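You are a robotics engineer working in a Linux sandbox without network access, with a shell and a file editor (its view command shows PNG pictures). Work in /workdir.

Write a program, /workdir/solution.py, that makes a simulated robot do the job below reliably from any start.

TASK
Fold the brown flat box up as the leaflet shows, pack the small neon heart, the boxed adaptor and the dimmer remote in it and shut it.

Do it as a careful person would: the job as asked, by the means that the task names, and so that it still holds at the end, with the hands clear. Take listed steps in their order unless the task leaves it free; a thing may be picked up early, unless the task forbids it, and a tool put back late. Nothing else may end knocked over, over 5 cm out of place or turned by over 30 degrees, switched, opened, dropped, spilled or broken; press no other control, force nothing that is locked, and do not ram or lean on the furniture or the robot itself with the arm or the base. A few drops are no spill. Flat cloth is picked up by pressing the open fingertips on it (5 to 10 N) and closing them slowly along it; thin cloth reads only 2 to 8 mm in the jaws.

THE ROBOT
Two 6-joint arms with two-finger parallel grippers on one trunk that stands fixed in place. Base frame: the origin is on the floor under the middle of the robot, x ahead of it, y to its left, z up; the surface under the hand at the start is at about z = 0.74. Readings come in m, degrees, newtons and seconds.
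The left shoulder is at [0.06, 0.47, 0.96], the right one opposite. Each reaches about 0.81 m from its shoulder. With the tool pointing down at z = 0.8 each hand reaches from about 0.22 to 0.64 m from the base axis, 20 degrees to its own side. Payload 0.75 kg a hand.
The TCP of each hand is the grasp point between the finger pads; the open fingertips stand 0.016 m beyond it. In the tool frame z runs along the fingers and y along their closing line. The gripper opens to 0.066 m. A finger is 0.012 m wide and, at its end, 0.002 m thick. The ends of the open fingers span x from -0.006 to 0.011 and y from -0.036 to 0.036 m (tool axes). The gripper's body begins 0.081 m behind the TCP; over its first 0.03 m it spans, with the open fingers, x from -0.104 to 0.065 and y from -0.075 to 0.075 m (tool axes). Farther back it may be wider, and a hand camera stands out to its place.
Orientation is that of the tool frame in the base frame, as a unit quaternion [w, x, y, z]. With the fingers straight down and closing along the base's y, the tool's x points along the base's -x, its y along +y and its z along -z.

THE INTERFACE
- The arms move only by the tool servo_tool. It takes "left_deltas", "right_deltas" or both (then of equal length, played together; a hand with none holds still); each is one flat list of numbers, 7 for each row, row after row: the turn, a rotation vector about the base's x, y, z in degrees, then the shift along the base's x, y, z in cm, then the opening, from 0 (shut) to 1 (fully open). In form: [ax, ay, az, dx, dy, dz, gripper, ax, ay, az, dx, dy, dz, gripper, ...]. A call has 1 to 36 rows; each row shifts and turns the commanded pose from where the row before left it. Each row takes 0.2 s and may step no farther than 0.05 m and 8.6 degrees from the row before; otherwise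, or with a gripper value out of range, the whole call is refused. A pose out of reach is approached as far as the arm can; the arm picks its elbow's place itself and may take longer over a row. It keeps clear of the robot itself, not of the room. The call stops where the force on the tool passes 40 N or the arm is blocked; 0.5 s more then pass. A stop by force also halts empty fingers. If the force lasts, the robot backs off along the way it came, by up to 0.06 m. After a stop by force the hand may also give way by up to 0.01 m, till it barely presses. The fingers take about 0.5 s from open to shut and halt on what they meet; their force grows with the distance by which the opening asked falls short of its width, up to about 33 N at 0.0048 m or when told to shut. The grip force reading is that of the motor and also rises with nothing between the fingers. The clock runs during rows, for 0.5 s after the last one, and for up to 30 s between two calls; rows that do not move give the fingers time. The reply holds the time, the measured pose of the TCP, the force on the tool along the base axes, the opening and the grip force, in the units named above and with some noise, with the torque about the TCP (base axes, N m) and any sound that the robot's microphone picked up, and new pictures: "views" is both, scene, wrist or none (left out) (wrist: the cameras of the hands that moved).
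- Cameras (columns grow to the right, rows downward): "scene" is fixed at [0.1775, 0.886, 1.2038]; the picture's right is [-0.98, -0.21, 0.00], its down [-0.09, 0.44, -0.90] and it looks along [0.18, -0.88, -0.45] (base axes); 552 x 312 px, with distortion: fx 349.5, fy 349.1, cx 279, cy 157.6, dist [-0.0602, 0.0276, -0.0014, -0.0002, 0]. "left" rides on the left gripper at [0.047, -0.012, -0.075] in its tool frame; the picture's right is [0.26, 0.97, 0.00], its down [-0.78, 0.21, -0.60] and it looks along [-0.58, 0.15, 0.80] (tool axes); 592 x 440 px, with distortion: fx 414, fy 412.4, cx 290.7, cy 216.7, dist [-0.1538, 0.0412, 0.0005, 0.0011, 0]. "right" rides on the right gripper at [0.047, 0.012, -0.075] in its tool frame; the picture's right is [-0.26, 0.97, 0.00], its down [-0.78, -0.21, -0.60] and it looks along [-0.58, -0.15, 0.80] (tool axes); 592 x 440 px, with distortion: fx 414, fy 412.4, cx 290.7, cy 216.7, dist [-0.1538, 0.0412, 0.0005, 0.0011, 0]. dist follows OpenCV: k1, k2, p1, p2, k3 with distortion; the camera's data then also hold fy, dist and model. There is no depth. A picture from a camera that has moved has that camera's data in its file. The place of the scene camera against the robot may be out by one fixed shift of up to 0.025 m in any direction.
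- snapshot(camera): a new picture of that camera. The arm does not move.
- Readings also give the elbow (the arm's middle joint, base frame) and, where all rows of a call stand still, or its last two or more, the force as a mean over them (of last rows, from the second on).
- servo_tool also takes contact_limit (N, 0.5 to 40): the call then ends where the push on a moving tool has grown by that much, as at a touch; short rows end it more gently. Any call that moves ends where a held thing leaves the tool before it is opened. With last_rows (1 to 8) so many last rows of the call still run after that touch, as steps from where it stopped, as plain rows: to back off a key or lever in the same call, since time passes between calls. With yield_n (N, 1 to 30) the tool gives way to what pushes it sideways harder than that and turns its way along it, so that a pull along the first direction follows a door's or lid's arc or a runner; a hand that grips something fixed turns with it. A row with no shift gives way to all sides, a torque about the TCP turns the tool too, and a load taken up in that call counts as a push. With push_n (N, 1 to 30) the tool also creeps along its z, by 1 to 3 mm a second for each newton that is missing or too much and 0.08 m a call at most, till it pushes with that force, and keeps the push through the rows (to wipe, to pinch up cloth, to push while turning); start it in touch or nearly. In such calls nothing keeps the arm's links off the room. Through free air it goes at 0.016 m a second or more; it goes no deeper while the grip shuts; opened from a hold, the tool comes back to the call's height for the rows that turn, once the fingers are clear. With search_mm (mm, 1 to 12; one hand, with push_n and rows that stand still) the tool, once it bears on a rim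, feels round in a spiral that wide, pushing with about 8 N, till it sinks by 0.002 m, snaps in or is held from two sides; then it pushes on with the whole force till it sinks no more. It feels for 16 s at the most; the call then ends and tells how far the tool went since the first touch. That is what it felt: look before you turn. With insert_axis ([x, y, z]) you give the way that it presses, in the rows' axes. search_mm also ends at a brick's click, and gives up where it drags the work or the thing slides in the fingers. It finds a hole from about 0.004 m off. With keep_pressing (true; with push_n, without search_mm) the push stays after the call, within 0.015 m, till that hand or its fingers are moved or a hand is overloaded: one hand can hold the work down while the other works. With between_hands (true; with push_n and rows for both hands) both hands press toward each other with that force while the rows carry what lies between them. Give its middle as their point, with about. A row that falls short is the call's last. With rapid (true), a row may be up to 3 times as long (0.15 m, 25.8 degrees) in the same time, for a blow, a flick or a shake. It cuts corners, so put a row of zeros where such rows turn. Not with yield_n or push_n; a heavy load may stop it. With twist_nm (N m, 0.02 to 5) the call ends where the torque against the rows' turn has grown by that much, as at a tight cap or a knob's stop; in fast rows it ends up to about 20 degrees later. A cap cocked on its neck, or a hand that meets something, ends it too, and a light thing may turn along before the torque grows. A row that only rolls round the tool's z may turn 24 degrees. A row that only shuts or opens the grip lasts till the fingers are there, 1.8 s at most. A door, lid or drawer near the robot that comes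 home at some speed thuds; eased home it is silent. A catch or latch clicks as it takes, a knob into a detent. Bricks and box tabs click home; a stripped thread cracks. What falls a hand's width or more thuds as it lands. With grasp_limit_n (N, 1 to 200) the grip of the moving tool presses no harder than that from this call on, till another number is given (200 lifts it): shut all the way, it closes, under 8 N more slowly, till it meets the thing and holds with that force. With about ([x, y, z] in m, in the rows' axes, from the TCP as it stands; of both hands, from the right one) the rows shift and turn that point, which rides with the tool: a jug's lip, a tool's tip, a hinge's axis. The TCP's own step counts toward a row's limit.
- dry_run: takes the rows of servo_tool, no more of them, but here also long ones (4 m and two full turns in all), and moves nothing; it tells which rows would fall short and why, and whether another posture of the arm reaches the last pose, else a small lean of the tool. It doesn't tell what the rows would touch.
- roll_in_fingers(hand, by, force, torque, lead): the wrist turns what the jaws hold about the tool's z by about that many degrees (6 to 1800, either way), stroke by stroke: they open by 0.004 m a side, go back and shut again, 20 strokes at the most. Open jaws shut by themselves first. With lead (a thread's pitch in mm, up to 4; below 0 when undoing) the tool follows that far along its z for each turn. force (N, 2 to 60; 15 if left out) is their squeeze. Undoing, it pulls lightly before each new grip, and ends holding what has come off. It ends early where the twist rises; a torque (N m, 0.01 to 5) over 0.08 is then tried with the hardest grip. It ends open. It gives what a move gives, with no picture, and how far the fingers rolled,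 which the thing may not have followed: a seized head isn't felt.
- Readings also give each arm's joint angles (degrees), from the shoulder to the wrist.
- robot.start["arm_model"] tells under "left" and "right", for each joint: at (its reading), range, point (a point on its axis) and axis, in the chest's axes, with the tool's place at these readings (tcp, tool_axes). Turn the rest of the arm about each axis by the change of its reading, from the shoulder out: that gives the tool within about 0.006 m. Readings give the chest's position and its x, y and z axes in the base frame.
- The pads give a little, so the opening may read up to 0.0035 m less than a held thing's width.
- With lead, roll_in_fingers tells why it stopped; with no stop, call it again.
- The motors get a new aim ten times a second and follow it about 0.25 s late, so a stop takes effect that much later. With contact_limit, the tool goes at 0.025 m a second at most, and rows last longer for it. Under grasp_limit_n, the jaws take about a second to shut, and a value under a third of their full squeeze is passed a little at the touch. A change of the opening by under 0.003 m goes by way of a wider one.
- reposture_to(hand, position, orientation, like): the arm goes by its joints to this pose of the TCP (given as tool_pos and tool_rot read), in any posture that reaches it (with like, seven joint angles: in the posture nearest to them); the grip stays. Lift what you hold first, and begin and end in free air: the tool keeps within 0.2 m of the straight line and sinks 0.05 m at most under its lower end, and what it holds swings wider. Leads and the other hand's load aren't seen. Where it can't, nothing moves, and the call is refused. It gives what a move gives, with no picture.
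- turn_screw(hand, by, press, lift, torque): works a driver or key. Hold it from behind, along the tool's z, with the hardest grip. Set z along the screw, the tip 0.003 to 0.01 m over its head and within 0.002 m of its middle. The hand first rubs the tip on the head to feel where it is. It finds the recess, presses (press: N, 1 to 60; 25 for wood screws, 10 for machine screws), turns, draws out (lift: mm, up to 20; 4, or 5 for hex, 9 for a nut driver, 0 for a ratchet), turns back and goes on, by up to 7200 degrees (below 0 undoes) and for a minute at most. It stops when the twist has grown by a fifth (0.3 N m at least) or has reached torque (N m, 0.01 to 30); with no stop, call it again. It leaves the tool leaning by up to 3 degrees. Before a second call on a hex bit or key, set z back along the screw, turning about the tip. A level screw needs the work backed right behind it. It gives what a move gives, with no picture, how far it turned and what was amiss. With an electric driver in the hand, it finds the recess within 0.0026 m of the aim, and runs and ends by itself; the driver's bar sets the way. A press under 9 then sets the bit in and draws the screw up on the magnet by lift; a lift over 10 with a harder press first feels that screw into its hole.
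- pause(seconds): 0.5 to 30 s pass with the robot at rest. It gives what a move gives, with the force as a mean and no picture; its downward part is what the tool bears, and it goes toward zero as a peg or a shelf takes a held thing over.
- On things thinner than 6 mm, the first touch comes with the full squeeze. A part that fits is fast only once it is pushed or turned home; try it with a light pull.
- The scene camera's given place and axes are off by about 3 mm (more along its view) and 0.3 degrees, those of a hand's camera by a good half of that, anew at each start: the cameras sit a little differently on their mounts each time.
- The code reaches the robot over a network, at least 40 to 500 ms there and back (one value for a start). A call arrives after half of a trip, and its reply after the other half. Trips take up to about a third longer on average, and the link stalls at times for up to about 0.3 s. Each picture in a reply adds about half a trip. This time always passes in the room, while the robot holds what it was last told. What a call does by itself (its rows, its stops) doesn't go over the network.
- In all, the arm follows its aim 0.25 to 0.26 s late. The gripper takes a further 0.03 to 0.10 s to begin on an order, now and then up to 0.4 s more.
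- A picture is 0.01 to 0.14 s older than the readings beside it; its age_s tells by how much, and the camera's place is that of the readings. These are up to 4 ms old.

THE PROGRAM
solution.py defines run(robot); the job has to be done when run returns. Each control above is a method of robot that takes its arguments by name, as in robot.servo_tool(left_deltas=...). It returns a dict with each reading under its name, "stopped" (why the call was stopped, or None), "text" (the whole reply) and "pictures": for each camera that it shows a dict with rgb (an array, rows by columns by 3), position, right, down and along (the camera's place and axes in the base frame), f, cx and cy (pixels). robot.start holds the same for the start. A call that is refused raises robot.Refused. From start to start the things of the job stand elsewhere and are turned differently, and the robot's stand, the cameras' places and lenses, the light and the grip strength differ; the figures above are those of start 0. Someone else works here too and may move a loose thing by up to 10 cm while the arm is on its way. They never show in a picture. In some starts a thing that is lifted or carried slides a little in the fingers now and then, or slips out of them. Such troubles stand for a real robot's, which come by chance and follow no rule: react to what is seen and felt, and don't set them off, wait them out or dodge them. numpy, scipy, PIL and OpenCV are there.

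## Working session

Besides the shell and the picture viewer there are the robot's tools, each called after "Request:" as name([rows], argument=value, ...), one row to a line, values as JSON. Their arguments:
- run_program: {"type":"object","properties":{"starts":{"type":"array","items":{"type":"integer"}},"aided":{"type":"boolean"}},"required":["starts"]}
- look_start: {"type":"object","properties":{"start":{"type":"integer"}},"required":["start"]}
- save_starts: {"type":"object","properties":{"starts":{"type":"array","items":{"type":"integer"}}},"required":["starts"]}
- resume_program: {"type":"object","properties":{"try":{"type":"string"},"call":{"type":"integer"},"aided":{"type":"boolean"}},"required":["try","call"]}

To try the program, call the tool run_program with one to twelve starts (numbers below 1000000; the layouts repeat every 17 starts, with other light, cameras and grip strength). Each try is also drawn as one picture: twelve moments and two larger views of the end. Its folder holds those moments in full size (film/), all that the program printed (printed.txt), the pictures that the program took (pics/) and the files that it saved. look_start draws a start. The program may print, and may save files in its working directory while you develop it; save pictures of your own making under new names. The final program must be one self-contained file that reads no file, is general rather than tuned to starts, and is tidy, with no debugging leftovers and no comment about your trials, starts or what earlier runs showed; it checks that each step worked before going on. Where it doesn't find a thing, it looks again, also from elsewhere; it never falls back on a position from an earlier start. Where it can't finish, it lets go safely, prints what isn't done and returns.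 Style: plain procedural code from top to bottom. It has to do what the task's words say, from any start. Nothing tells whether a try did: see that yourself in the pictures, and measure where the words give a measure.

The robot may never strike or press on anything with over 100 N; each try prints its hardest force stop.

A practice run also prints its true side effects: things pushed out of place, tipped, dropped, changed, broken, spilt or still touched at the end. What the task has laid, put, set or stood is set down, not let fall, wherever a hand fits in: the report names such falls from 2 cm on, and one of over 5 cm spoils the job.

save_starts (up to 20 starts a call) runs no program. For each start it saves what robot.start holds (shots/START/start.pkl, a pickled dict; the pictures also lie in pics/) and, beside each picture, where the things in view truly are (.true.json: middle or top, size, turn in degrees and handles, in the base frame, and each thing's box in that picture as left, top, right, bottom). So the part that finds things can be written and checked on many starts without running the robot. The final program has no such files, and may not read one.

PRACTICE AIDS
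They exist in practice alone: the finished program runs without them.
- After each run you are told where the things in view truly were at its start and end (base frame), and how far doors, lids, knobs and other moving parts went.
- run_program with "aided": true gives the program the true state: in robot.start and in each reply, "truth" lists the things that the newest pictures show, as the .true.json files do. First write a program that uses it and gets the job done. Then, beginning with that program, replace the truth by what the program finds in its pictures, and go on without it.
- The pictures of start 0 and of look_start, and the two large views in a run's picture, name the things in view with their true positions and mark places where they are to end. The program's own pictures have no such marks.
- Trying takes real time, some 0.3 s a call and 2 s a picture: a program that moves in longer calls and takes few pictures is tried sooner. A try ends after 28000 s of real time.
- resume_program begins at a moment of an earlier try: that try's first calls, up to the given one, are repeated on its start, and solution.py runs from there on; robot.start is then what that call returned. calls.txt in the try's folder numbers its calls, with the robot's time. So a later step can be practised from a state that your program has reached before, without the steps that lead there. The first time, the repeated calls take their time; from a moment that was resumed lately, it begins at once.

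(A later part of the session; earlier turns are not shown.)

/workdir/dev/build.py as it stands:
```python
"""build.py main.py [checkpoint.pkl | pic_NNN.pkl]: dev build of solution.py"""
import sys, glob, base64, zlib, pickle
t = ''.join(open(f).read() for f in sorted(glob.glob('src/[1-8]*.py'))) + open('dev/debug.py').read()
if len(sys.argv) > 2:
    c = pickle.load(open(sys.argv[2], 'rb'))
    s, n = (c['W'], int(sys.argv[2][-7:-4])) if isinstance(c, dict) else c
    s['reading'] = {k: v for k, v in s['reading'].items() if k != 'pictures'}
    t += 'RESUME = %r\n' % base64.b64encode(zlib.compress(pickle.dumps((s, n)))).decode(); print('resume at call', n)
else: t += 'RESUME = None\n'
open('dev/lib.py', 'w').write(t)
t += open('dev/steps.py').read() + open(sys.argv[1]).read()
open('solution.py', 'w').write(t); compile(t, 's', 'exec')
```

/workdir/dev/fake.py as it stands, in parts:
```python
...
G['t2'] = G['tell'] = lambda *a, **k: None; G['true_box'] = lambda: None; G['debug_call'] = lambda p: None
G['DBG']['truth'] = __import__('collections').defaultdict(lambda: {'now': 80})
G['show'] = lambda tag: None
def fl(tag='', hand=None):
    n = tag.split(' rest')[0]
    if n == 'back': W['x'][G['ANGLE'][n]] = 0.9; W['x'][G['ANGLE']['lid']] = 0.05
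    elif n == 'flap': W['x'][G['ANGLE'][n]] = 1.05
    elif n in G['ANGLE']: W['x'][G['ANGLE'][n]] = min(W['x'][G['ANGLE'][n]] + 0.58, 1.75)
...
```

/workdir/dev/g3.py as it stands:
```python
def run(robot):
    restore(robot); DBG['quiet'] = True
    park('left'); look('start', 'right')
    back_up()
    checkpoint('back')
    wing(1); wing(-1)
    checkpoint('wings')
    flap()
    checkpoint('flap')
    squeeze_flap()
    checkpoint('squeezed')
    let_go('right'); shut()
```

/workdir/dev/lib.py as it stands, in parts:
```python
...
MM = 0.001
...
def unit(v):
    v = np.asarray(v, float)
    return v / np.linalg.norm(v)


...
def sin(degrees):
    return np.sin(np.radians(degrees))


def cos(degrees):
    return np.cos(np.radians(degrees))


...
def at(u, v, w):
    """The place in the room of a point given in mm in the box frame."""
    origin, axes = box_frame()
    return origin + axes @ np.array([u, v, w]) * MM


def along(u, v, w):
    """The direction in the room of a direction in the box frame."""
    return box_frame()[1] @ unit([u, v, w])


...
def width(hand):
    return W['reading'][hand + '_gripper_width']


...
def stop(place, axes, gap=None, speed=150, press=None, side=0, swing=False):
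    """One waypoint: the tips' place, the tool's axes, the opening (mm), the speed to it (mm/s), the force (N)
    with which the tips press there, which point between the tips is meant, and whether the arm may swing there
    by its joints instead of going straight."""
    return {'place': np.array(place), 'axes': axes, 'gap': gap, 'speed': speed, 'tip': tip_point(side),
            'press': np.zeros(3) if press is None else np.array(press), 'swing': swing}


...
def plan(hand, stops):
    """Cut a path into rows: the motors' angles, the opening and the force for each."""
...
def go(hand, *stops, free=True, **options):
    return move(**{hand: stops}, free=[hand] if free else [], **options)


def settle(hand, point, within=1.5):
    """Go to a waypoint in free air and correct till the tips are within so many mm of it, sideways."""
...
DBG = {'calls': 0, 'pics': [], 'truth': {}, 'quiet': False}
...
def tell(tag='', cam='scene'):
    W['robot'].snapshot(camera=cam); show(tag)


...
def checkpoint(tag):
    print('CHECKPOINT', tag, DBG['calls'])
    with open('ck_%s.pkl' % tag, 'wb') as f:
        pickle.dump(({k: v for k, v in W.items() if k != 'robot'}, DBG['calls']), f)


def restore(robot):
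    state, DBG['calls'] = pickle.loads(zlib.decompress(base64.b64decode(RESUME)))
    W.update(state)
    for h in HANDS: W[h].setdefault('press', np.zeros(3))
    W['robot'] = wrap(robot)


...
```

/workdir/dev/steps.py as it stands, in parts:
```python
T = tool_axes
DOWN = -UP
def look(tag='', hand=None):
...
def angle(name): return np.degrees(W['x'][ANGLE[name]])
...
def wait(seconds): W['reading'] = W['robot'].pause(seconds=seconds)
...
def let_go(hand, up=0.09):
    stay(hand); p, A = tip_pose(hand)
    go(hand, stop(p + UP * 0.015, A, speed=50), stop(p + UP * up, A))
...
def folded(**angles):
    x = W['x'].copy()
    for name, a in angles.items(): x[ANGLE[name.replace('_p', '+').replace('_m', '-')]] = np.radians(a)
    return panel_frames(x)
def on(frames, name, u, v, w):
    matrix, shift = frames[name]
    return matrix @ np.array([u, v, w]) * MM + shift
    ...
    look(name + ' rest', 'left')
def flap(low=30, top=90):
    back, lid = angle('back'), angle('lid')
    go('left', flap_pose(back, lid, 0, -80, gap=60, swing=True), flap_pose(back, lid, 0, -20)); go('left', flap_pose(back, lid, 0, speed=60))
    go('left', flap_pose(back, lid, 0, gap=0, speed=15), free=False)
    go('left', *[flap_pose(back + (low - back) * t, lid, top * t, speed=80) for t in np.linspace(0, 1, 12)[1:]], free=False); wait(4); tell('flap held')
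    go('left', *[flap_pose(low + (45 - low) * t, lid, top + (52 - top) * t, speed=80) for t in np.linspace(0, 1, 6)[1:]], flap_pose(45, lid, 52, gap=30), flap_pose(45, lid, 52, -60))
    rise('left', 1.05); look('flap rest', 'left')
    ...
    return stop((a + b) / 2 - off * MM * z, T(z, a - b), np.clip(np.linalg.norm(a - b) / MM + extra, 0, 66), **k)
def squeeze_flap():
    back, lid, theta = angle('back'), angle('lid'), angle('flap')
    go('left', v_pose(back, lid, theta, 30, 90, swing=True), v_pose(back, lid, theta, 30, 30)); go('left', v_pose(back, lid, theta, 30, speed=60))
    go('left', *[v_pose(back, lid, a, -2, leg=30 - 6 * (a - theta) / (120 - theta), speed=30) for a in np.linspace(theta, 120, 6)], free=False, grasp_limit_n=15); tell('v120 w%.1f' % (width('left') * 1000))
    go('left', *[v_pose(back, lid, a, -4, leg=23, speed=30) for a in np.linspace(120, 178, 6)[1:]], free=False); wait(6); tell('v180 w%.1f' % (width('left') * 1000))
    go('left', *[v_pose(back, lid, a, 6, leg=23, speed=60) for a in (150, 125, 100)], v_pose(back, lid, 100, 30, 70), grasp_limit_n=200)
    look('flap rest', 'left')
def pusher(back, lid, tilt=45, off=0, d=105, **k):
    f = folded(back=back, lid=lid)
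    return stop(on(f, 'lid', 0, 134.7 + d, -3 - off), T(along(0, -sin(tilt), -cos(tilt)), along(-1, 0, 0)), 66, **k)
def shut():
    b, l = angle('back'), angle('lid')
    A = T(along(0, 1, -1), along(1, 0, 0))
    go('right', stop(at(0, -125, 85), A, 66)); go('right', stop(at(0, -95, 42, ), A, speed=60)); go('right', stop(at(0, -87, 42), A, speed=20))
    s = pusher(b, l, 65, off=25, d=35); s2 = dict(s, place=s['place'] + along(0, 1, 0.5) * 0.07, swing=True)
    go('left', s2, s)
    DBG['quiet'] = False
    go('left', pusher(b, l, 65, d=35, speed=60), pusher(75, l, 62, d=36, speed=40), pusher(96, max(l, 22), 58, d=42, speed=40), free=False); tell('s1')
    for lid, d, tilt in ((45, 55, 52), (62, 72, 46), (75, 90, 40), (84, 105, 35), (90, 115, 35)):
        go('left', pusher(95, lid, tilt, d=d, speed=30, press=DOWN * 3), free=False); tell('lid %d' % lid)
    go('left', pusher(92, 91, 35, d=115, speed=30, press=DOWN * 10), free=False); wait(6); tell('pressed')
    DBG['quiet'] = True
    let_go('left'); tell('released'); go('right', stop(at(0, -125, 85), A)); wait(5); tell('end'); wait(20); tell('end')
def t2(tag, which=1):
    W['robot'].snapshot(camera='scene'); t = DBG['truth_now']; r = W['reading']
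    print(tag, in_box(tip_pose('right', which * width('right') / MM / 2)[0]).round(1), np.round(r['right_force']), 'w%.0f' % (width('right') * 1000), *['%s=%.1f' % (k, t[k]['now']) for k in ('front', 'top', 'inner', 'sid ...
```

Request:
resume_program(try="045_start4", call=295, aided=true)

```text
start 4: the program ran to its end; ended at 688 s after 83 calls; force stops 5, the hardest at 46 N; side effects: order box lid is still touched; picture: runs/046_start4/film.png
truly, at the start (base frame, m): brown flat box middle [0.391, 0.135, 0.741], turned -10.0 degrees; small neon heart middle [0.578, -0.184, 0.749], turned 95.0 degrees; brown flat box inside top [0.391, 0.137, 0.743], turned -10.0 degrees; boxed adaptor middle [0.445, -0.15, 0.752], turned -106.0 degrees; dimmer remote middle [0.322, -0.143, 0.748], turned -102.0 degrees; slotted deck middle [0.475, -0.35, 0.773], turned -90.0 degrees; brown flat box left side middle [0.27, 0.156, 0.741], turned to 0.0 degrees (shut 90.0, open 0.0); pink light bar middle [0.34, -0.355, 0.749], turned -90.0 degrees; deck rest middle [0.475, -0.35, 0.75], turned -90.0 degrees; brown flat box left front ear middle [0.252, 0.05, 0.741], turned to -0.0 degrees (shut 90.0, open 0.0); brown flat box front wall middle [0.373, 0.028, 0.741], turned to -0.0 degrees (shut 90.0, open 0.0); green light bar middle [0.295, -0.355, 0.749], turned -90.0 degrees; brown flat box wall top middle [0.368, -0.001, 0.741], turned to -0.0 degrees (shut 90.0, open 0.0); brown flat box left back ear middle [0.288, 0.262, 0.741], turned to 0.0 degrees (shut 90.0, open 0.0); brown flat box back wall middle [0.409, 0.242, 0.741], turned to -0.0 degrees (shut 90.0, open 0.0); blue light bar middle [0.25, -0.355, 0.749], turned -90.0 degrees
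truly, at the end (base frame, m): brown flat box middle [0.425, -0.02, 0.741], turned 7.0 degrees; brown flat box inside top [0.425, -0.018, 0.743], turned 7.0 degrees; boxed adaptor middle [0.445, -0.15, 0.752], turned -106.0 degrees; dimmer remote middle [0.322, -0.143, 0.748], turned -102.0 degrees; brown flat box wall top middle [0.434, -0.098, 0.795], turned to 89.6 degrees (shut 90.0, open 0.0); brown flat box lid flap middle [0.414, 0.082, 0.937], turned to 102.5 degrees (shut 90.0, open 0.0); brown flat box front wall middle [0.435, -0.101, 0.768], turned to 89.5 degrees (shut 90.0, open 0.0); brown flat box lid middle [0.412, 0.095, 0.864], turned to 22.9 degrees (shut 90.0, open 0.0); brown flat box right lid wing middle [0.511, 0.087, 0.869], turned to 75.2 degrees (shut 90.0, open 0.0); brown flat box left lid wing middle [0.317, 0.065, 0.869], turned to 74.6 degrees (shut 90.0, open 0.0); brown flat box left side middle [0.329, -0.031, 0.768], turned to 89.2 degrees (shut 90.0, open 0.0); brown flat box right side middle [0.522, -0.009, 0.768], turned to 89.2 degrees (shut 90.0, open 0.0); brown flat box back wall middle [0.415, 0.074, 0.765], turned to 60.8 degrees (shut 90.0, open 0.0); brown flat box left back ear middle [0.349, 0.051, 0.768], turned to 87.5 degrees (shut 90.0, open 0.0); pink light bar middle [0.34, -0.355, 0.749], turned -90.0 degrees; leaflet middle [0.694, 0.244, 0.873], turned -87.0 degrees
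truly, parts that move: brown flat box left side turns from 90 (shut) to 0 (open) degrees: 0 at the start, 0 to 90.2 on the way, 89.2 at the end; brown flat box left front ear turns from 90 (shut) to 0 (open) degrees: -0 at the start, -0 to -0 on the way, -0 at the end; brown flat box front wall turns from 90 (shut) to 0 (open) degrees: -0 at the start, -0 to 90.5 on the way, 89.5 at the end; brown flat box wall top turns from 90 (shut) to 0 (open) degrees: -0 at the start, -0 to 91.6 on the way, 89.6 at the end; brown flat box left back ear turns from 90 (shut) to 0 (open) degrees: 0 at the start, 0 to 91.9 on the way, 87.5 at the end; brown flat box back wall turns from 90 (shut) to 0 (open) degrees: -0 at the start, -1.9 to 91.1 on the way, 60.8 at the end; brown flat box inner wall turns from 90 (shut) to 0 (open) degrees: 103.8 at the start, 87.9 to 105.4 on the way, 89.6 at the end; brown flat box right back ear turns from 90 (shut) to 0 (open) degrees: 85.6 at the start, 85.3 to 90.1 on the way, 85.6 at the end
assed its limit at 45 N (the readings are from after the stop); the commanded pose is now the measured one
#357 t637 l [ 7.5 60.5 98.2] e[7.5 0.1 4.8] F[-2.  4.  0.] w65.7 
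T358 s1 (0.365, 0.102, 0.747, 0.0, 4) back=90 flap=103 front=90 inner=89 lid=18 side+=89 side-=89 top=90 wing+=76 wing-=75
#359 t639 l [ 9.6 50.4 86.8] e[ 9.6 12.5 -6.3] F[-0.  8. -1.] w65.7 
T360 lid 45 (0.367, 0.099, 0.745, 0.0, 2) back=91 flap=103 front=90 inner=89 lid=39 side+=89 side-=89 top=90 wing+=76 wing-=75
#361 t641 l [22.5 42.4 80.2] e[22.5 29.9 -6.3] F[-7. 28. 19.] w66.0 
T362 lid 62 (0.378, 0.086, 0.741, -1.0, 0) back=91 flap=103 front=90 inner=89 lid=39 side+=89 side-=89 top=90 wing+=76 wing-=75
#363 t642 l [35.5 36.8 82.2] e[35.5 47.6  7.8] F[1. 1. 2.] w65.7  stopped in row 4 (left hand): the force on the tool passed its limit at 46 N (the readings are from after the stop); the commanded pose is now the measured one
T364 lid 75 (0.39, 0.078, 0.741, -2.0, 0) back=91 flap=103 front=90 inner=89 lid=37 side+=89 side-=89 top=90 wing+=76 wing-=75
#365 t645 l [48.9 23.5 82.1] e[48.9 51.3 21.5] F[ 2. -0.  2.] w65.7  stopped in row 10 (left hand): the force on the tool passed its limit at 40 N (the readings are from after the stop); the commanded pose is now the measured one
T366 lid 84 (0.404, 0.064, 0.741, -2.0, 0) back=91 flap=103 front=90 inner=89 lid=39 side+=89 side-=89 top=90 wing+=76 wing-=75
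#367 t648 l [58.3 14.  81.8] e[58.3 51.9 33. ] F[1. 0. 2.] w65.7  stopped in row 11 (left hand): the force on the tool passed its limit at 40 N (the readings are from after the stop); the commanded pose is now the measured one
T368 lid 90 (0.413, 0.054, 0.741, -2.0, 0) back=91 flap=103 front=90 inner=89 lid=39 side+=89 side-=89 top=90 wing+=75 wing-=75
#369 t652 l [59.8  4.3 81.4] e[59.8 39.5 28.5] F[-0.  1.  2.] w66.0  stopped in row 12 (left hand): the force on the tool passed its limit at 42 N (the readings are from after the stop); the commanded pose is now the measured one
T371 pressed (0.416, 0.044, 0.741, -1.0, 0) back=90 flap=103 front=90 inner=90 lid=39 side+=89 side-=89 top=90 wing+=75 wing-=75
T373 released (0.42, 0.054, 0.774, -3.0, 23) back=69 be-=88 flap=102 front=90 inner=90 lid=24 side+=89 side-=89 top=90 wing+=75 wing-=75
T376 end (0.425, -0.019, 0.741, 7.0, 0) back=61 flap=102 front=90 inner=90 lid=23 side+=89 side-=89 top=90 wing+=75 wing-=75
T378 end (0.425, -0.02, 0.741, 7.0, 0) back=61 flap=102 front=90 inner=90 lid=23 side+=89 side-=89 top=90 wing+=75 wing-=75
```

```bash
cd /workdir; cut -c1-200 runs/046_start4/printed.txt | head -28; ls runs/046_start4/pics | grep png | tr '\n' ' '; F=$(ls runs/046_start4/pics/*scene.png | tail -12 | head -6); python3 - $F <<'E'
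import sys,cv2,numpy as np
ims=[cv2.resize(cv2.imread(f)[40:260,170:400],None,fx=2.2,fy=2.2,interpolation=cv2.INTER_CUBIC) for f in sys.argv[1:]]
cv2.imwrite('tmp/a.png',(255*(np.vstack([np.hstack(ims[:3]),np.hstack(ims[3:])])/255)**0.8).astype('u1'))
E
```

```text
T298 start (0.371, 0.103, 0.742, 0.0, 0) be+=85 be-=86 front=90 inner=88 side+=89 side-=89 top=91
T302 pitched (0.37, 0.102, 0.76, 0.0, 13) be+=85 be-=86 front=90 inner=89 side+=89 side-=89 top=92
T312 shovel (0.371, 0.102, 0.741, 0.0, 0) back=4 be+=85 be-=86 front=90 inner=89 lid=4 side+=89 side-=89 top=90
T315 back held (0.371, 0.102, 0.741, 0.0, 0) back=90 be+=90 be-=90 front=90 inner=89 lid=16 side+=89 side-=89 top=90
T317 back rest (0.371, 0.102, 0.741, 0.0, 0) back=41 be+=86 front=90 fre+=90 inner=89 lid=4 side+=89 side-=89 top=90
CHECKPOINT back 317
T323 wing held w2.0 (0.37, 0.103, 0.741, 1.0, 0) back=46 be+=86 flap=-13 front=90 fre+=90 inner=89 lid=-3 side+=89 side-=89 top=90 wing+=131
T325 wing+ rest (0.37, 0.103, 0.741, 1.0, 0) back=41 be+=86 front=90 fre+=90 inner=89 side+=89 side-=89 top=90 wing+=76
T331 wing held w2.0 (0.368, 0.106, 0.741, 0.0, 0) back=39 be+=86 be-=87 flap=-11 front=90 fre+=90 inner=89 side+=89 side-=89 top=90
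T333 wing- rest (0.368, 0.106, 0.741, 0.0, 0) back=41 be-=87 front=90 inner=89 side+=89 side-=89 top=90 wing+=76 wing-=75
CHECKPOINT wings 333
T339 flap held (0.367, 0.106, 0.741, 0.0, 0) back=28 be-=86 flap=89 front=90 inner=89 lid=3 side+=89 side-=89 top=90 wing+=76 wing-=75
T342 flap rest (0.367, 0.106, 0.741, 0.0, 0) back=41 be+=86 be-=86 flap=50 front=90 inner=89 lid=3 side+=89 side-=89 top=90 wing+=76 wing-=75
CHECKPOINT flap 342
T346 v120 w24.8 (0.367, 0.106, 0.741, 0.0, 0) back=39 be+=86 be-=86 flap=105 front=90 inner=89 lid=5 side+=89 side-=89 top=90 wing+=76 wing-=75
T349 v180 w4.0 (0.368, 0.105, 0.741, 0.0, 0) back=39 be+=86 be-=86 flap=172 front=90 inner=89 lid=5 side+=89 side-=89 top=90 wing+=76 wing-=75
T351 flap rest (0.368, 0.105, 0.741, 0.0, 0) back=38 be-=86 flap=103 front=90 inner=89 lid=2 side+=89 side-=89 top=90 wing+=76 wing-=75
CHECKPOINT squeezed 351
#356 t633 l [  7.5 207.4  52.5] e[ 7.5 38.4 18. ] F[-1. -2.  3.] w65.7  stopped in row 16 (left hand): the force on the tool passed its limit at 45 N (the readings are from after the stop); the comman
#357 t637 l [ 7.5 60.5 98.2] e[7.5 0.1 4.8] F[-2.  4.  0.] w65.7 
T358 s1 (0.365, 0.102, 0.747, 0.0, 4) back=90 flap=103 front=90 inner=89 lid=18 side+=89 side-=89 top=90 wing+=76 wing-=75
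#359 t639 l [ 9.6 50.4 86.8] e[ 9.6 12.5 -6.3] F[-0.  8. -1.] w65.7 
T360 lid 45 (0.367, 0.099, 0.745, 0.0, 2) back=91 flap=103 front=90 inner=89 lid=39 side+=89 side-=89 top=90 wing+=76 wing-=75
#361 t641 l [22.5 42.4 80.2] e[22.5 29.9 -6.3] F[-7. 28. 19.] w66.0 
T362 lid 62 (0.378, 0.086, 0.741, -1.0, 0) back=91 flap=103 front=90 inner=89 lid=39 side+=89 side-=89 top=90 wing+=76 wing-=75
#363 t642 l [35.5 36.8 82.2] e[35.5 47.6  7.8] F[1. 1. 2.] w65.7  stopped in row 4 (left hand): the force on the tool passed its limit at 46 N (the readings are from after the stop); the commanded pos
T364 lid 75 (0.39, 0.078, 0.741, -2.0, 0) back=91 flap=103 front=90 inner=89 lid=37 side+=89 side-=89 top=90 wing+=76 wing-=75
#365 t645 l [48.9 23.5 82.1] e[48.9 51.3 21.5] F[ 2. -0.  2.] w65.7  stopped in row 10 (left hand): the force on the tool passed its limit at 40 N (the readings are from after the stop); the commanded
346_right.png 349_right.png 354_scene.png 364_scene.png 367_scene.png 369_left.png 375_scene.png 377_left.png 383_scene.png 385_left.png 391_scene.png 394_left.png 398_scene.png 401_scene.png 403_left.png 410_scene.png 412_scene.png 414_scene.png 416_scene.png 418_scene.png 420_scene.png 423_scene.png 425_scene.png 428_scene.png 430_scene.png 
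```

View /workdir/tmp/a.png

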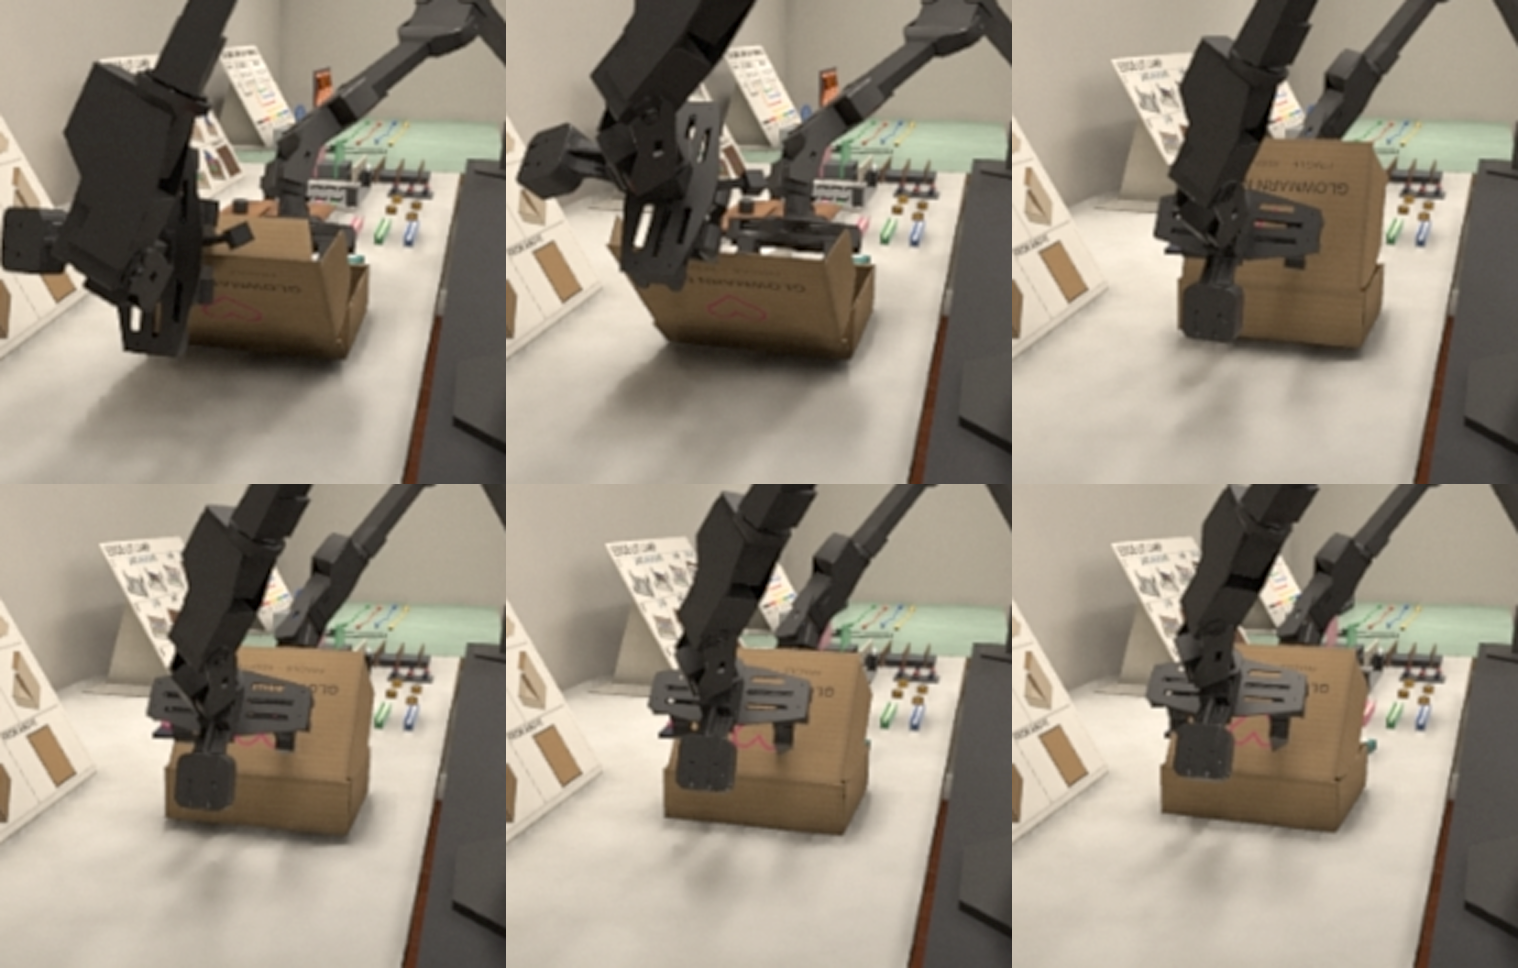

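```bash
cd /workdir
python3 - <<'E'
s=open('dev/steps.py').read()
a=s.index('def flap(')
s=s[:a]+'''def squeeze_wing(s, top=160):
    name = 'wing' + '-+'[s > 0]; back, lid, theta = angle('back'), angle('lid'), angle(name)
    def pose(a, flip, extra=0, off=0, leg=26, **k):
        f = folded(**{'back': back, 'lid': lid, name: a})
        p, q = on(f, 'lid', s * (92.2 - leg), 250, 0), on(f, name, s * (92.2 + leg), 250, 0)
        z = -f['lid'][0][:, 1]
        return stop((p + q) / 2 - off * MM * z, T(z, flip * (p - q)), np.clip(np.linalg.norm(p - q) / MM + extra, 0, 66), **k)
    for flip in (-1, 1):
        try: plan('left', [pose(theta, flip, 30, 110, swing=True)] + [pose(a, flip) for a in np.linspace(theta, top, 10)]); break
        except Trouble: pass
    go('left', pose(theta, flip, 30, 110, swing=True), pose(theta, flip, 30, 90)); go('left', pose(theta, flip, 30, speed=60))
    go('left', *[pose(a, flip, 6, speed=30) for a in np.linspace(theta, top, 9)], free=False); wait(6); tell('vw w%.1f' % (width('left') * 1000))
    go('left', *[pose(a, flip, 12, speed=60) for a in np.linspace(top, 90, 5)[1:]], pose(90, flip, 30), pose(90, flip, 30, 110))
    look(name + ' rest', 'left')
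'''+s[a:]
s=s.replace("""    s = pusher(b, l, 65, off=25, d=35); s2 = dict(s, place=s['place'] + along(0, 1, 0.5) * 0.07, swing=True)
    go('left', s2, s)
""","""    s = pusher(b, l, 65, off=25, d=125); s2 = dict(s, place=s['place'] + along(0, 1, 0.6) * 0.07, swing=True)
    go('left', s2, s)
""").replace("pusher(b, l, 65, d=35, speed=60), pusher(75, l, 62, d=36, speed=40), pusher(96,","pusher(b, l, 65, d=125, speed=60), pusher(75, l, 62, d=60, speed=60), pusher(96,")
s=s.replace("""        go('left', pusher(95, lid, tilt, d=d, speed=30, press=DOWN * 3), free=False); tell('lid %d' % lid)""","""        ok = go('left', pusher(93, lid, tilt, d=d, speed=30, press=DOWN * 3), free=False); tell('lid %d' % lid)
        if not ok: return""")
open('dev/steps.py','w').write(s)
open('dev/g3.py','w').write('''def run(robot):
    restore(robot); DBG['quiet'] = True
    squeeze_wing(-1); squeeze_wing(1)
    checkpoint('wings')
    flap()
    checkpoint('flap')
    squeeze_flap()
    checkpoint('squeezed')
    let_go('right'); shut()
''')
E
python3 dev/build.py dev/g3.py runs/046_start4/ck_wings.pkl; python3 dev/fake.py | tail -8
```

```text
resume at call 333
CHECKPOINT wings 343
CHECKPOINT flap 350
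CHECKPOINT squeezed 356
fake {'t': 133.10000000000002, 'calls': 33}
```

Request:
resume_program(try="046_start4", call=333, aided=true)

```text
start 4: the program ran to its end; ended at 723 s after 59 calls; force stops 0; side effects: none; picture: runs/047_start4/film.png
truly, at the start (base frame, m): brown flat box middle [0.391, 0.135, 0.741], turned -10.0 degrees; small neon heart middle [0.578, -0.184, 0.749], turned 95.0 degrees; brown flat box inside top [0.391, 0.137, 0.743], turned -10.0 degrees; boxed adaptor middle [0.445, -0.15, 0.752], turned -106.0 degrees; dimmer remote middle [0.322, -0.143, 0.748], turned -102.0 degrees; slotted deck middle [0.475, -0.35, 0.773], turned -90.0 degrees; brown flat box left side middle [0.27, 0.156, 0.741], turned to 0.0 degrees (shut 90.0, open 0.0); pink light bar middle [0.34, -0.355, 0.749], turned -90.0 degrees; deck rest middle [0.475, -0.35, 0.75], turned -90.0 degrees; brown flat box left front ear middle [0.252, 0.05, 0.741], turned to -0.0 degrees (shut 90.0, open 0.0); brown flat box front wall middle [0.373, 0.028, 0.741], turned to -0.0 degrees (shut 90.0, open 0.0); green light bar middle [0.295, -0.355, 0.749], turned -90.0 degrees; brown flat box wall top middle [0.368, -0.001, 0.741], turned to -0.0 degrees (shut 90.0, open 0.0); brown flat box left back ear middle [0.288, 0.262, 0.741], turned to 0.0 degrees (shut 90.0, open 0.0); brown flat box back wall middle [0.409, 0.242, 0.741], turned to -0.0 degrees (shut 90.0, open 0.0); blue light bar middle [0.25, -0.355, 0.749], turned -90.0 degrees
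truly, at the end (base frame, m): brown flat box middle [0.367, 0.105, 0.741], turned 0.0 degrees; small neon heart middle [0.578, -0.184, 0.749], turned 95.0 degrees; boxed adaptor middle [0.445, -0.15, 0.752], turned -106.0 degrees; dimmer remote middle [0.322, -0.143, 0.748], turned -102.0 degrees; brown flat box lid flap middle [0.367, 0.058, 0.86], turned to 102.1 degrees (shut 90.0, open 0.0); brown flat box wall top middle [0.367, 0.026, 0.795], turned to 88.4 degrees (shut 90.0, open 0.0); brown flat box lid middle [0.367, 0.13, 0.837], turned to 62.6 degrees (shut 90.0, open 0.0); brown flat box front wall middle [0.367, 0.023, 0.768], turned to 89.5 degrees (shut 90.0, open 0.0); brown flat box inner wall middle [0.367, 0.03, 0.769], turned to 90.8 degrees (shut 90.0, open 0.0); brown flat box left lid wing middle [0.274, 0.115, 0.822], turned to 87.6 degrees (shut 90.0, open 0.0); brown flat box back wall middle [0.367, 0.19, 0.768], turned to 83.2 degrees (shut 90.0, open 0.0); brown flat box left side middle [0.27, 0.105, 0.768], turned to 89.6 degrees (shut 90.0, open 0.0); green light bar middle [0.295, -0.355, 0.749], turned -90.0 degrees; blue light bar middle [0.25, -0.355, 0.749], turned -90.0 degrees; leaflet middle [0.694, 0.244, 0.873], turned -87.0 degrees
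truly, parts that move: brown flat box left side turns from 90 (shut) to 0 (open) degrees: 0 at the start, 0 to 89.6 on the way, 89.6 at the end; brown flat box left front ear turns from 90 (shut) to 0 (open) degrees: -0 at the start, -0 to -0 on the way, -0 at the end; brown flat box front wall turns from 90 (shut) to 0 (open) degrees: -0 at the start, -0 to 90.5 on the way, 89.5 at the end; brown flat box wall top turns from 90 (shut) to 0 (open) degrees: -0 at the start, -0 to 91.6 on the way, 88.4 at the end; brown flat box left back ear turns from 90 (shut) to 0 (open) degrees: 0 at the start, 0 to 90.1 on the way, 90.1 at the end; brown flat box back wall turns from 90 (shut) to 0 (open) degrees: -0 at the start, -1.7 to 90.5 on the way, 83.2 at the end; brown flat box inner wall turns from 90 (shut) to 0 (open) degrees: 87.9 at the start, 87.9 to 90.8 on the way, 90.8 at the end; brown flat box right back ear turns from 90 (shut) to 0 (open) degrees: 85.3 at the start, 85.3 to 90.1 on the way, 85.6 at the end
.0, 0) back=40 be+=86 be-=86 front=90 inner=89 lid=3 side+=89 side-=89 top=90 wing+=86 wing-=86
CHECKPOINT wings 347
T353 flap held (0.367, 0.106, 0.741, 1.0, 0) back=30 be+=86 be-=86 flap=90 front=90 inner=89 lid=3 side+=89 side-=89 top=90 wing+=86 wing-=86
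T356 flap rest (0.367, 0.106, 0.741, 1.0, 0) back=42 be+=86 be-=86 flap=51 front=90 inner=89 lid=3 side+=89 side-=89 top=90 wing+=86 wing-=86
CHECKPOINT flap 356
T360 v120 w24.8 (0.367, 0.106, 0.741, 0.0, 0) back=41 be+=86 be-=86 flap=105 front=90 inner=89 lid=5 side+=89 side-=89 top=90 wing+=86 wing-=86
T363 v180 w4.0 (0.368, 0.105, 0.741, 0.0, 0) back=41 be+=86 be-=86 flap=172 front=90 inner=89 lid=4 side+=89 side-=89 top=90 wing+=86 wing-=86
T365 flap rest (0.368, 0.105, 0.741, 0.0, 0) back=39 be-=86 flap=103 front=90 inner=89 lid=2 side+=89 side-=89 top=90 wing+=86 wing-=86
CHECKPOINT squeezed 365
#371 t676 l [ 3.7 63.3 93. ] e[ 3.7  2.8 -0.4] F[-3.  5.  4.] w66.0 
T372 s1 (0.367, 0.105, 0.741, 0.0, 0) back=90 flap=103 front=90 inner=89 lid=26 side+=89 side-=89 top=90 wing-=86
#373 t678 l [ 4.3 49.6 89.4] e[ 4.3  8.5 -5.2] F[-1.  6. -2.] w66.0 
T374 lid 45 (0.368, 0.103, 0.743, 1.0, 1) back=90 flap=103 front=90 inner=89 lid=42 side+=89 side-=89 top=90 wing-=86
#375 t680 l [ 2.6 20.9 82. ] e[ 2.6  5.3 -6.9] F[-2.  4.  3.] w65.7 
T376 lid 62 (0.368, 0.102, 0.741, 1.0, 0) back=90 flap=102 front=90 inner=89 lid=68 side+=89 side-=89 top=90 wing-=88
#377 t682 l [ 0.5 -4.1 69.2] e[ 0.5  4.1 -8.4] F[-2.  3.  2.] w66.0 
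T378 lid 75 (0.369, 0.103, 0.741, 0.0, 0) back=90 flap=102 front=90 inner=90 lid=83 side+=89 side-=89 top=89 wing-=88
#379 t684 l [  1.  -20.7  56.6] e[ 1.   5.  -7.8] F[-2.  4.  4.] w66.0 
T380 lid 84 (0.369, 0.103, 0.741, 0.0, 0) back=90 flap=102 front=90 inner=90 lid=92 side+=89 side-=89 top=89
#381 t685 l [  6.  -31.7  54.7] e[6.  4.4 1.8] F[-5.  9. 16.] w66.0 
T382 lid 90 (0.369, 0.102, 0.741, 0.0, 0) back=90 flap=103 front=90 inner=91 lid=92 side+=90 side-=90 top=89
#383 t686 l [  6.2 -32.1  54.5] e[6.2 3.1 1.5] F[ 2.  2. 22.] w66.0 
T385 pressed (0.369, 0.102, 0.741, 0.0, 0) back=90 flap=103 front=90 inner=91 lid=92 side+=90 side-=90 top=89
T387 released (0.367, 0.105, 0.741, 0.0, 0) back=83 flap=102 front=90 inner=91 lid=63 side+=90 side-=90 top=88 wing-=88
T390 end (0.367, 0.105, 0.741, 0.0, 0) back=83 flap=102 front=90 inner=91 lid=63 side+=90 side-=90 top=88 wing-=88
T392 end (0.367, 0.105, 0.741, 0.0, 0) back=83 flap=102 front=90 inner=91 lid=63 side+=90 side-=90 top=88 wing-=88
```

```bash
cd /workdir
head -5 runs/047_start4/printed.txt | cut -c1-200
python3 - <<'E'
s=open('dev/steps.py').read()
a=s.index('def squeeze_flap'); b=s.index('def t2(')
s=s[:a]+'''def shut():
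    A = T(along(0, 1, -1), along(1, 0, 0))
    go('right', stop(at(0, -125, 85), A, 66)); go('right', stop(at(0, -95, 42, ), A, speed=60)); go('right', stop(at(0, -86, 42), A, speed=20))
    def behind(v, w=42, tilt=50, **k):
        return stop(at(0, v, w), T(along(0, -sin(tilt), -cos(tilt)), along(0, cos(tilt), -sin(tilt))), 66, side=33, **k)
    go('left', behind(310, 110, 58, swing=True), behind(290, 50, 58))
    DBG['quiet'] = False
    go('left', behind(200, 44, 58, speed=80), behind(130, speed=60), behind(83, speed=30, press=along(0, -1, 0) * 3), free=False); tell('behind')
    wait(2)
    go('right', stop(at(0, -115, 60), A, speed=60), stop(at(0, -150, 130), A)); tell('left only')
    def V(lid, theta, extra=0, off=0, leg=30, **k):
        f = folded(back=90, lid=lid, flap=theta)
        a, b = on(f, 'lid', 0, 287.5 - leg, 0), on(f, 'flap', 0, 287.5 + leg, 0)
        z = unit(f['flap'][0][:, 1] - f['lid'][0][:, 1]); gap = np.clip(np.linalg.norm(a - b) / MM + extra, 0, 66)
        return stop(a - off * MM * z, T(z, a - b), gap, side=gap / 2, **k)
    go('right', V(56, 53, 12, 70, swing=True)); go('right', V(56, 53, 12, 25)); tell('above')
    go('right', V(58, 53, 12, speed=40), free=False); tell('on')
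    go('right', *[V(58, a, 0, leg=30 - 6 * (a - 53) / 62, speed=30) for a in np.linspace(53, 115, 6)[1:]], free=False); tell('bent')
    go('right', *[V(l, 115, 0, leg=24, speed=30) for l in (65, 72, 78)], free=False); tell('in')
    def top(lid, tilt, gap, **k):
        return stop(on(folded(back=90, lid=lid), 'lid', 0, 263.5, 0), T(along(0, sin(tilt), -cos(tilt)), along(0, 1, 0)), gap, side=gap / 2, **k)
    go('right', top(79, 20, 50, speed=30), top(80, 0, 66, speed=30), free=False); tell('let')
    go('right', top(91, 0, 66, speed=25, press=DOWN * 10), free=False); wait(4); tell('pressed')
    DBG['quiet'] = True
    let_go('right'); tell('released'); go('left', behind(110, 60), behind(150, 130)); wait(5); tell('end'); wait(30); t2('end'); print(DBG['truth_now']['lid']['now']); wait(30); tell('end'); print(DBG['truth_now']['lid']['now'])
'''+s[b:]
open('dev/steps.py','w').write(s)
open('dev/g3.py','w').write('''def run(robot):
    restore(robot); DBG['quiet'] = True
    let_go('right'); shut()
''')
E
python3 dev/build.py dev/g3.py runs/047_start4/ck_flap.pkl; sed -i "s/G\['DBG'\]\['truth'\] = /G['DBG']['truth_now'] = G['DBG']['truth'] = /" dev/fake.py; python3 dev/fake.py | tail -8
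```

```text
T338 vw w18.2 (0.368, 0.106, 0.741, 0.0, 0) back=38 be-=86 front=90 inner=89 lid=2 side+=89 side-=89 top=90 wing+=76 wing-=145
T340 wing- rest (0.368, 0.106, 0.741, 0.0, 0) back=40 be-=86 front=90 inner=89 lid=2 side+=89 side-=89 top=90 wing-=86
T345 vw w18.8 (0.367, 0.106, 0.741, 0.0, 0) back=39 be-=86 front=90 inner=89 lid=2 side+=89 side-=89 top=90 wing-=86
T347 wing+ rest (0.367, 0.106, 0.741, 0.0, 0) back=40 be+=86 be-=86 front=90 inner=89 lid=3 side+=89 side-=89 top=90 wing+=86 wing-=86
CHECKPOINT wings 347
resume at call 356
                   ~~~~^^^^^^^^^^^^^
  File "solution.py", line 266, in plan
    path = (swinging if point['swing'] else straight)(hand, q, point, least)
  File "solution.py", line 252, in swinging
    raise Trouble(f'the {hand} hand cannot reach {point["place"].round(3)}')
Trouble: the right hand cannot reach [0.367 0.096 0.934]

fake {'t': 18.7, 'calls': 7}
```

Request:
resume_program(try="047_start4", call=356, aided=true)

```text
start 4: the program crashed; ended at 658 s after 10 calls; force stops 0; side effects: order box lid is still touched; picture: runs/048_start4/film.png
truly, at the start (base frame, m): brown flat box middle [0.391, 0.135, 0.741], turned -10.0 degrees; small neon heart middle [0.578, -0.184, 0.749], turned 95.0 degrees; brown flat box inside top [0.391, 0.137, 0.743], turned -10.0 degrees; boxed adaptor middle [0.445, -0.15, 0.752], turned -106.0 degrees; dimmer remote middle [0.322, -0.143, 0.748], turned -102.0 degrees; slotted deck middle [0.475, -0.35, 0.773], turned -90.0 degrees; brown flat box left side middle [0.27, 0.156, 0.741], turned to 0.0 degrees (shut 90.0, open 0.0); pink light bar middle [0.34, -0.355, 0.749], turned -90.0 degrees; deck rest middle [0.475, -0.35, 0.75], turned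 -90.0 degrees; brown flat box left front ear middle [0.252, 0.05, 0.741], turned to -0.0 degrees (shut 90.0, open 0.0); brown flat box front wall middle [0.373, 0.028, 0.741], turned to -0.0 degrees (shut 90.0, open 0.0); green light bar middle [0.295, -0.355, 0.749], turned -90.0 degrees; brown flat box wall top middle [0.368, -0.001, 0.741], turned to -0.0 degrees (shut 90.0, open 0.0); brown flat box left back ear middle [0.288, 0.262, 0.741], turned to 0.0 degrees (shut 90.0, open 0.0); brown flat box back wall middle [0.409, 0.242, 0.741], turned to -0.0 degrees (shut 90.0, open 0.0); blue light bar middle [0.25, -0.355, 0.749], turned -90.0 degrees
truly, at the end (base frame, m): brown flat box middle [0.366, 0.096, 0.741], turned 1.0 degrees; small neon heart middle [0.578, -0.184, 0.749], turned 95.0 degrees; brown flat box inside top [0.366, 0.098, 0.743], turned 1.0 degrees; boxed adaptor middle [0.445, -0.15, 0.752], turned -106.0 degrees; dimmer remote middle [0.322, -0.143, 0.748], turned -102.0 degrees; brown flat box back wall middle [0.364, 0.178, 0.768], turned to 90.5 degrees (shut 90.0, open 0.0); brown flat box lid middle [0.365, 0.125, 0.85], turned to 43.1 degrees (shut 90.0, open 0.0); brown flat box right back ear middle [0.432, 0.176, 0.768], turned to 90.0 degrees (shut 90.0, open 0.0); brown flat box lid flap middle [0.367, 0.05, 0.904], turned to 50.0 degrees (shut 90.0, open 0.0); brown flat box right lid wing middle [0.459, 0.109, 0.838], turned to 85.9 degrees (shut 90.0, open 0.0); brown flat box wall top middle [0.367, 0.018, 0.795], turned to 89.7 degrees (shut 90.0, open 0.0); brown flat box left lid wing middle [0.272, 0.106, 0.838], turned to 86.0 degrees (shut 90.0, open 0.0); brown flat box right side middle [0.463, 0.098, 0.768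], turned to 89.2 degrees (shut 90.0, open 0.0); brown flat box front wall middle [0.367, 0.014, 0.768], turned to 89.5 degrees (shut 90.0, open 0.0); brown flat box left side middle [0.269, 0.095, 0.768], turned to 89.2 degrees (shut 90.0, open 0.0); leaflet middle [0.694, 0.244, 0.873], turned -87.0 degrees
truly, parts that move: brown flat box left side turns from 90 (shut) to 0 (open) degrees: 0 at the start, 0 to 89.3 on the way, 89.2 at the end; brown flat box left front ear turns from 90 (shut) to 0 (open) degrees: -0 at the start, -0 to -0 on the way, -0 at the end; brown flat box front wall turns from 90 (shut) to 0 (open) degrees: -0 at the start, -0 to 89.5 on the way, 89.5 at the end; brown flat box wall top turns from 90 (shut) to 0 (open) degrees: -0 at the start, -0 to 89.7 on the way, 89.7 at the end; brown flat box left back ear turns from 90 (shut) to 0 (open) degrees: 0 at the start, 0 to 90.1 on the way, 90.1 at the end; brown flat box back wall turns from 90 (shut) to 0 (open) degrees: -0 at the start, -0 to 90.5 on the way, 90.5 at the end; brown flat box inner wall turns from 90 (shut) to 0 (open) degrees: 88.8 at the start, 88.8 to 89.5 on the way, 89.5 at the end; brown flat box lid flap turns from 90 (shut) to 0 (open) degrees: -1.4 at the start, -1.4 to 89.8 on the way, 50 at the end
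#362 t653 l [ 2.8 62.5 65.9] e[ 2.8  0.7 -1.4] F[-3.  5.  2.] w65.7 
T363 behind (0.368, 0.104, 0.743, 1.0, 1) back=90 be+=90 flap=50 inner=89 lid=47 side+=89 side-=89 wing+=86 wing-=86
#365 t658 r [  -0.9 -147.9  132.3] e[-0.9  2.1  2.3] F[ 3.  2. -2.] w63.4 
T366 left only (0.366, 0.096, 0.741, 1.0, 0) back=90 be+=90 flap=50 inner=90 lid=43 side+=89 side-=89 wing+=86 wing-=86
Traceback (most recent call last):
  File "solution.py", line 847, in run
    let_go('right'); shut()
                     ~~~~^^
  File "solution.py", line 832, in shut
    go('right', V(56, 53, 12, 70, swing=True)); go('right', V(56, 53, 12, 25)); tell('above')
    ~~^^^^^^^^^^^^^^^^^^^^^^^^^^^^^^^^^^^^^^^^
  File "solution.py", line 324, in go
    return move(**{hand: stops}, free=[hand] if free else [], **options)
  File "solution.py", line 294, in move
    paths = {hand: plan(hand, stops) for hand, stops in zip(HANDS, (left, right)) if len(stops)}
                   ~~~~^^^^^^^^^^^^^
  File "solution.py", line 266, in plan
    path = (swinging if point['swing'] else straight)(hand, q, point, least)
  File "solution.py", line 252, in swinging
    raise Trouble(f'the {hand} hand cannot reach {point["place"].round(3)}')
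<run_path>.Trouble: the right hand cannot reach [0.367 0.096 0.934]
```

```bash
cd /workdir; python3 - <<'E'
s=open('dev/steps.py').read()
a=s.index('    wait(2)\n    go(\'right\', stop(at(0, -115, 60)'); b=s.index("    DBG['quiet'] = True\n    let_go('right'); tell('released')")
s=s[:a]+'''    wait(5)
    go('right', stop(at(0, -115, 60), A, speed=60), stop(at(0, -170, 170), A)); look('left only', 'right'); checkpoint('tuck')
    tuck(A, behind)
def tuck(A, behind):
    lid, theta = angle('lid'), angle('flap')
    def F(lid, theta, off=0, leg=26, **k):
        return stop(on(folded(back=90, lid=lid, flap=theta), 'flap', 0, 287.5 + leg, -off - 3), A, 66, **k)
    go('right', F(lid, theta, 40)); settle('right', F(lid, theta, 15), 2)
    go('right', F(lid + 1, theta, speed=30), free=False); tell('on')
    go('right', *[F(lid + (60 - lid) * t, theta + (118 - theta) * t, speed=30) for t in np.linspace(0, 1, 6)[1:]], free=False); tell('bent')
    go('right', *[F(l, 118, speed=30) for l in (68, 76)], free=False); tell('in')
    go('right', stop(at(0, -92, 68), A, speed=30), stop(at(0, -100, 110), A, speed=60), stop(at(0, -55, 105), A)); tell('let')
    go('right', stop(at(0, -55, 57, ), A, speed=25), stop(at(0, -55, 56, ), A, speed=25, press=DOWN * 10), free=False); wait(4); tell('pressed')
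'''+s[b:]
s=s.replace("def behind(v, w=42, tilt=50, **k):","def behind(v, w=42, tilt=46, **k):")
open('dev/steps.py','w').write(s)
E
python3 dev/build.py dev/g3.py runs/047_start4/ck_flap.pkl; sed -i "s/    elif n == 'flap'/    elif n == 'left only': W['x'][G['ANGLE']['lid']] = 0.85\n    elif n == 'flap'/" dev/fake.py; python3 dev/fake.py | tail -8
```

```text
resume at call 356
CHECKPOINT tuck 364
80
80
fake {'t': 109.20000000000002, 'calls': 16}
```

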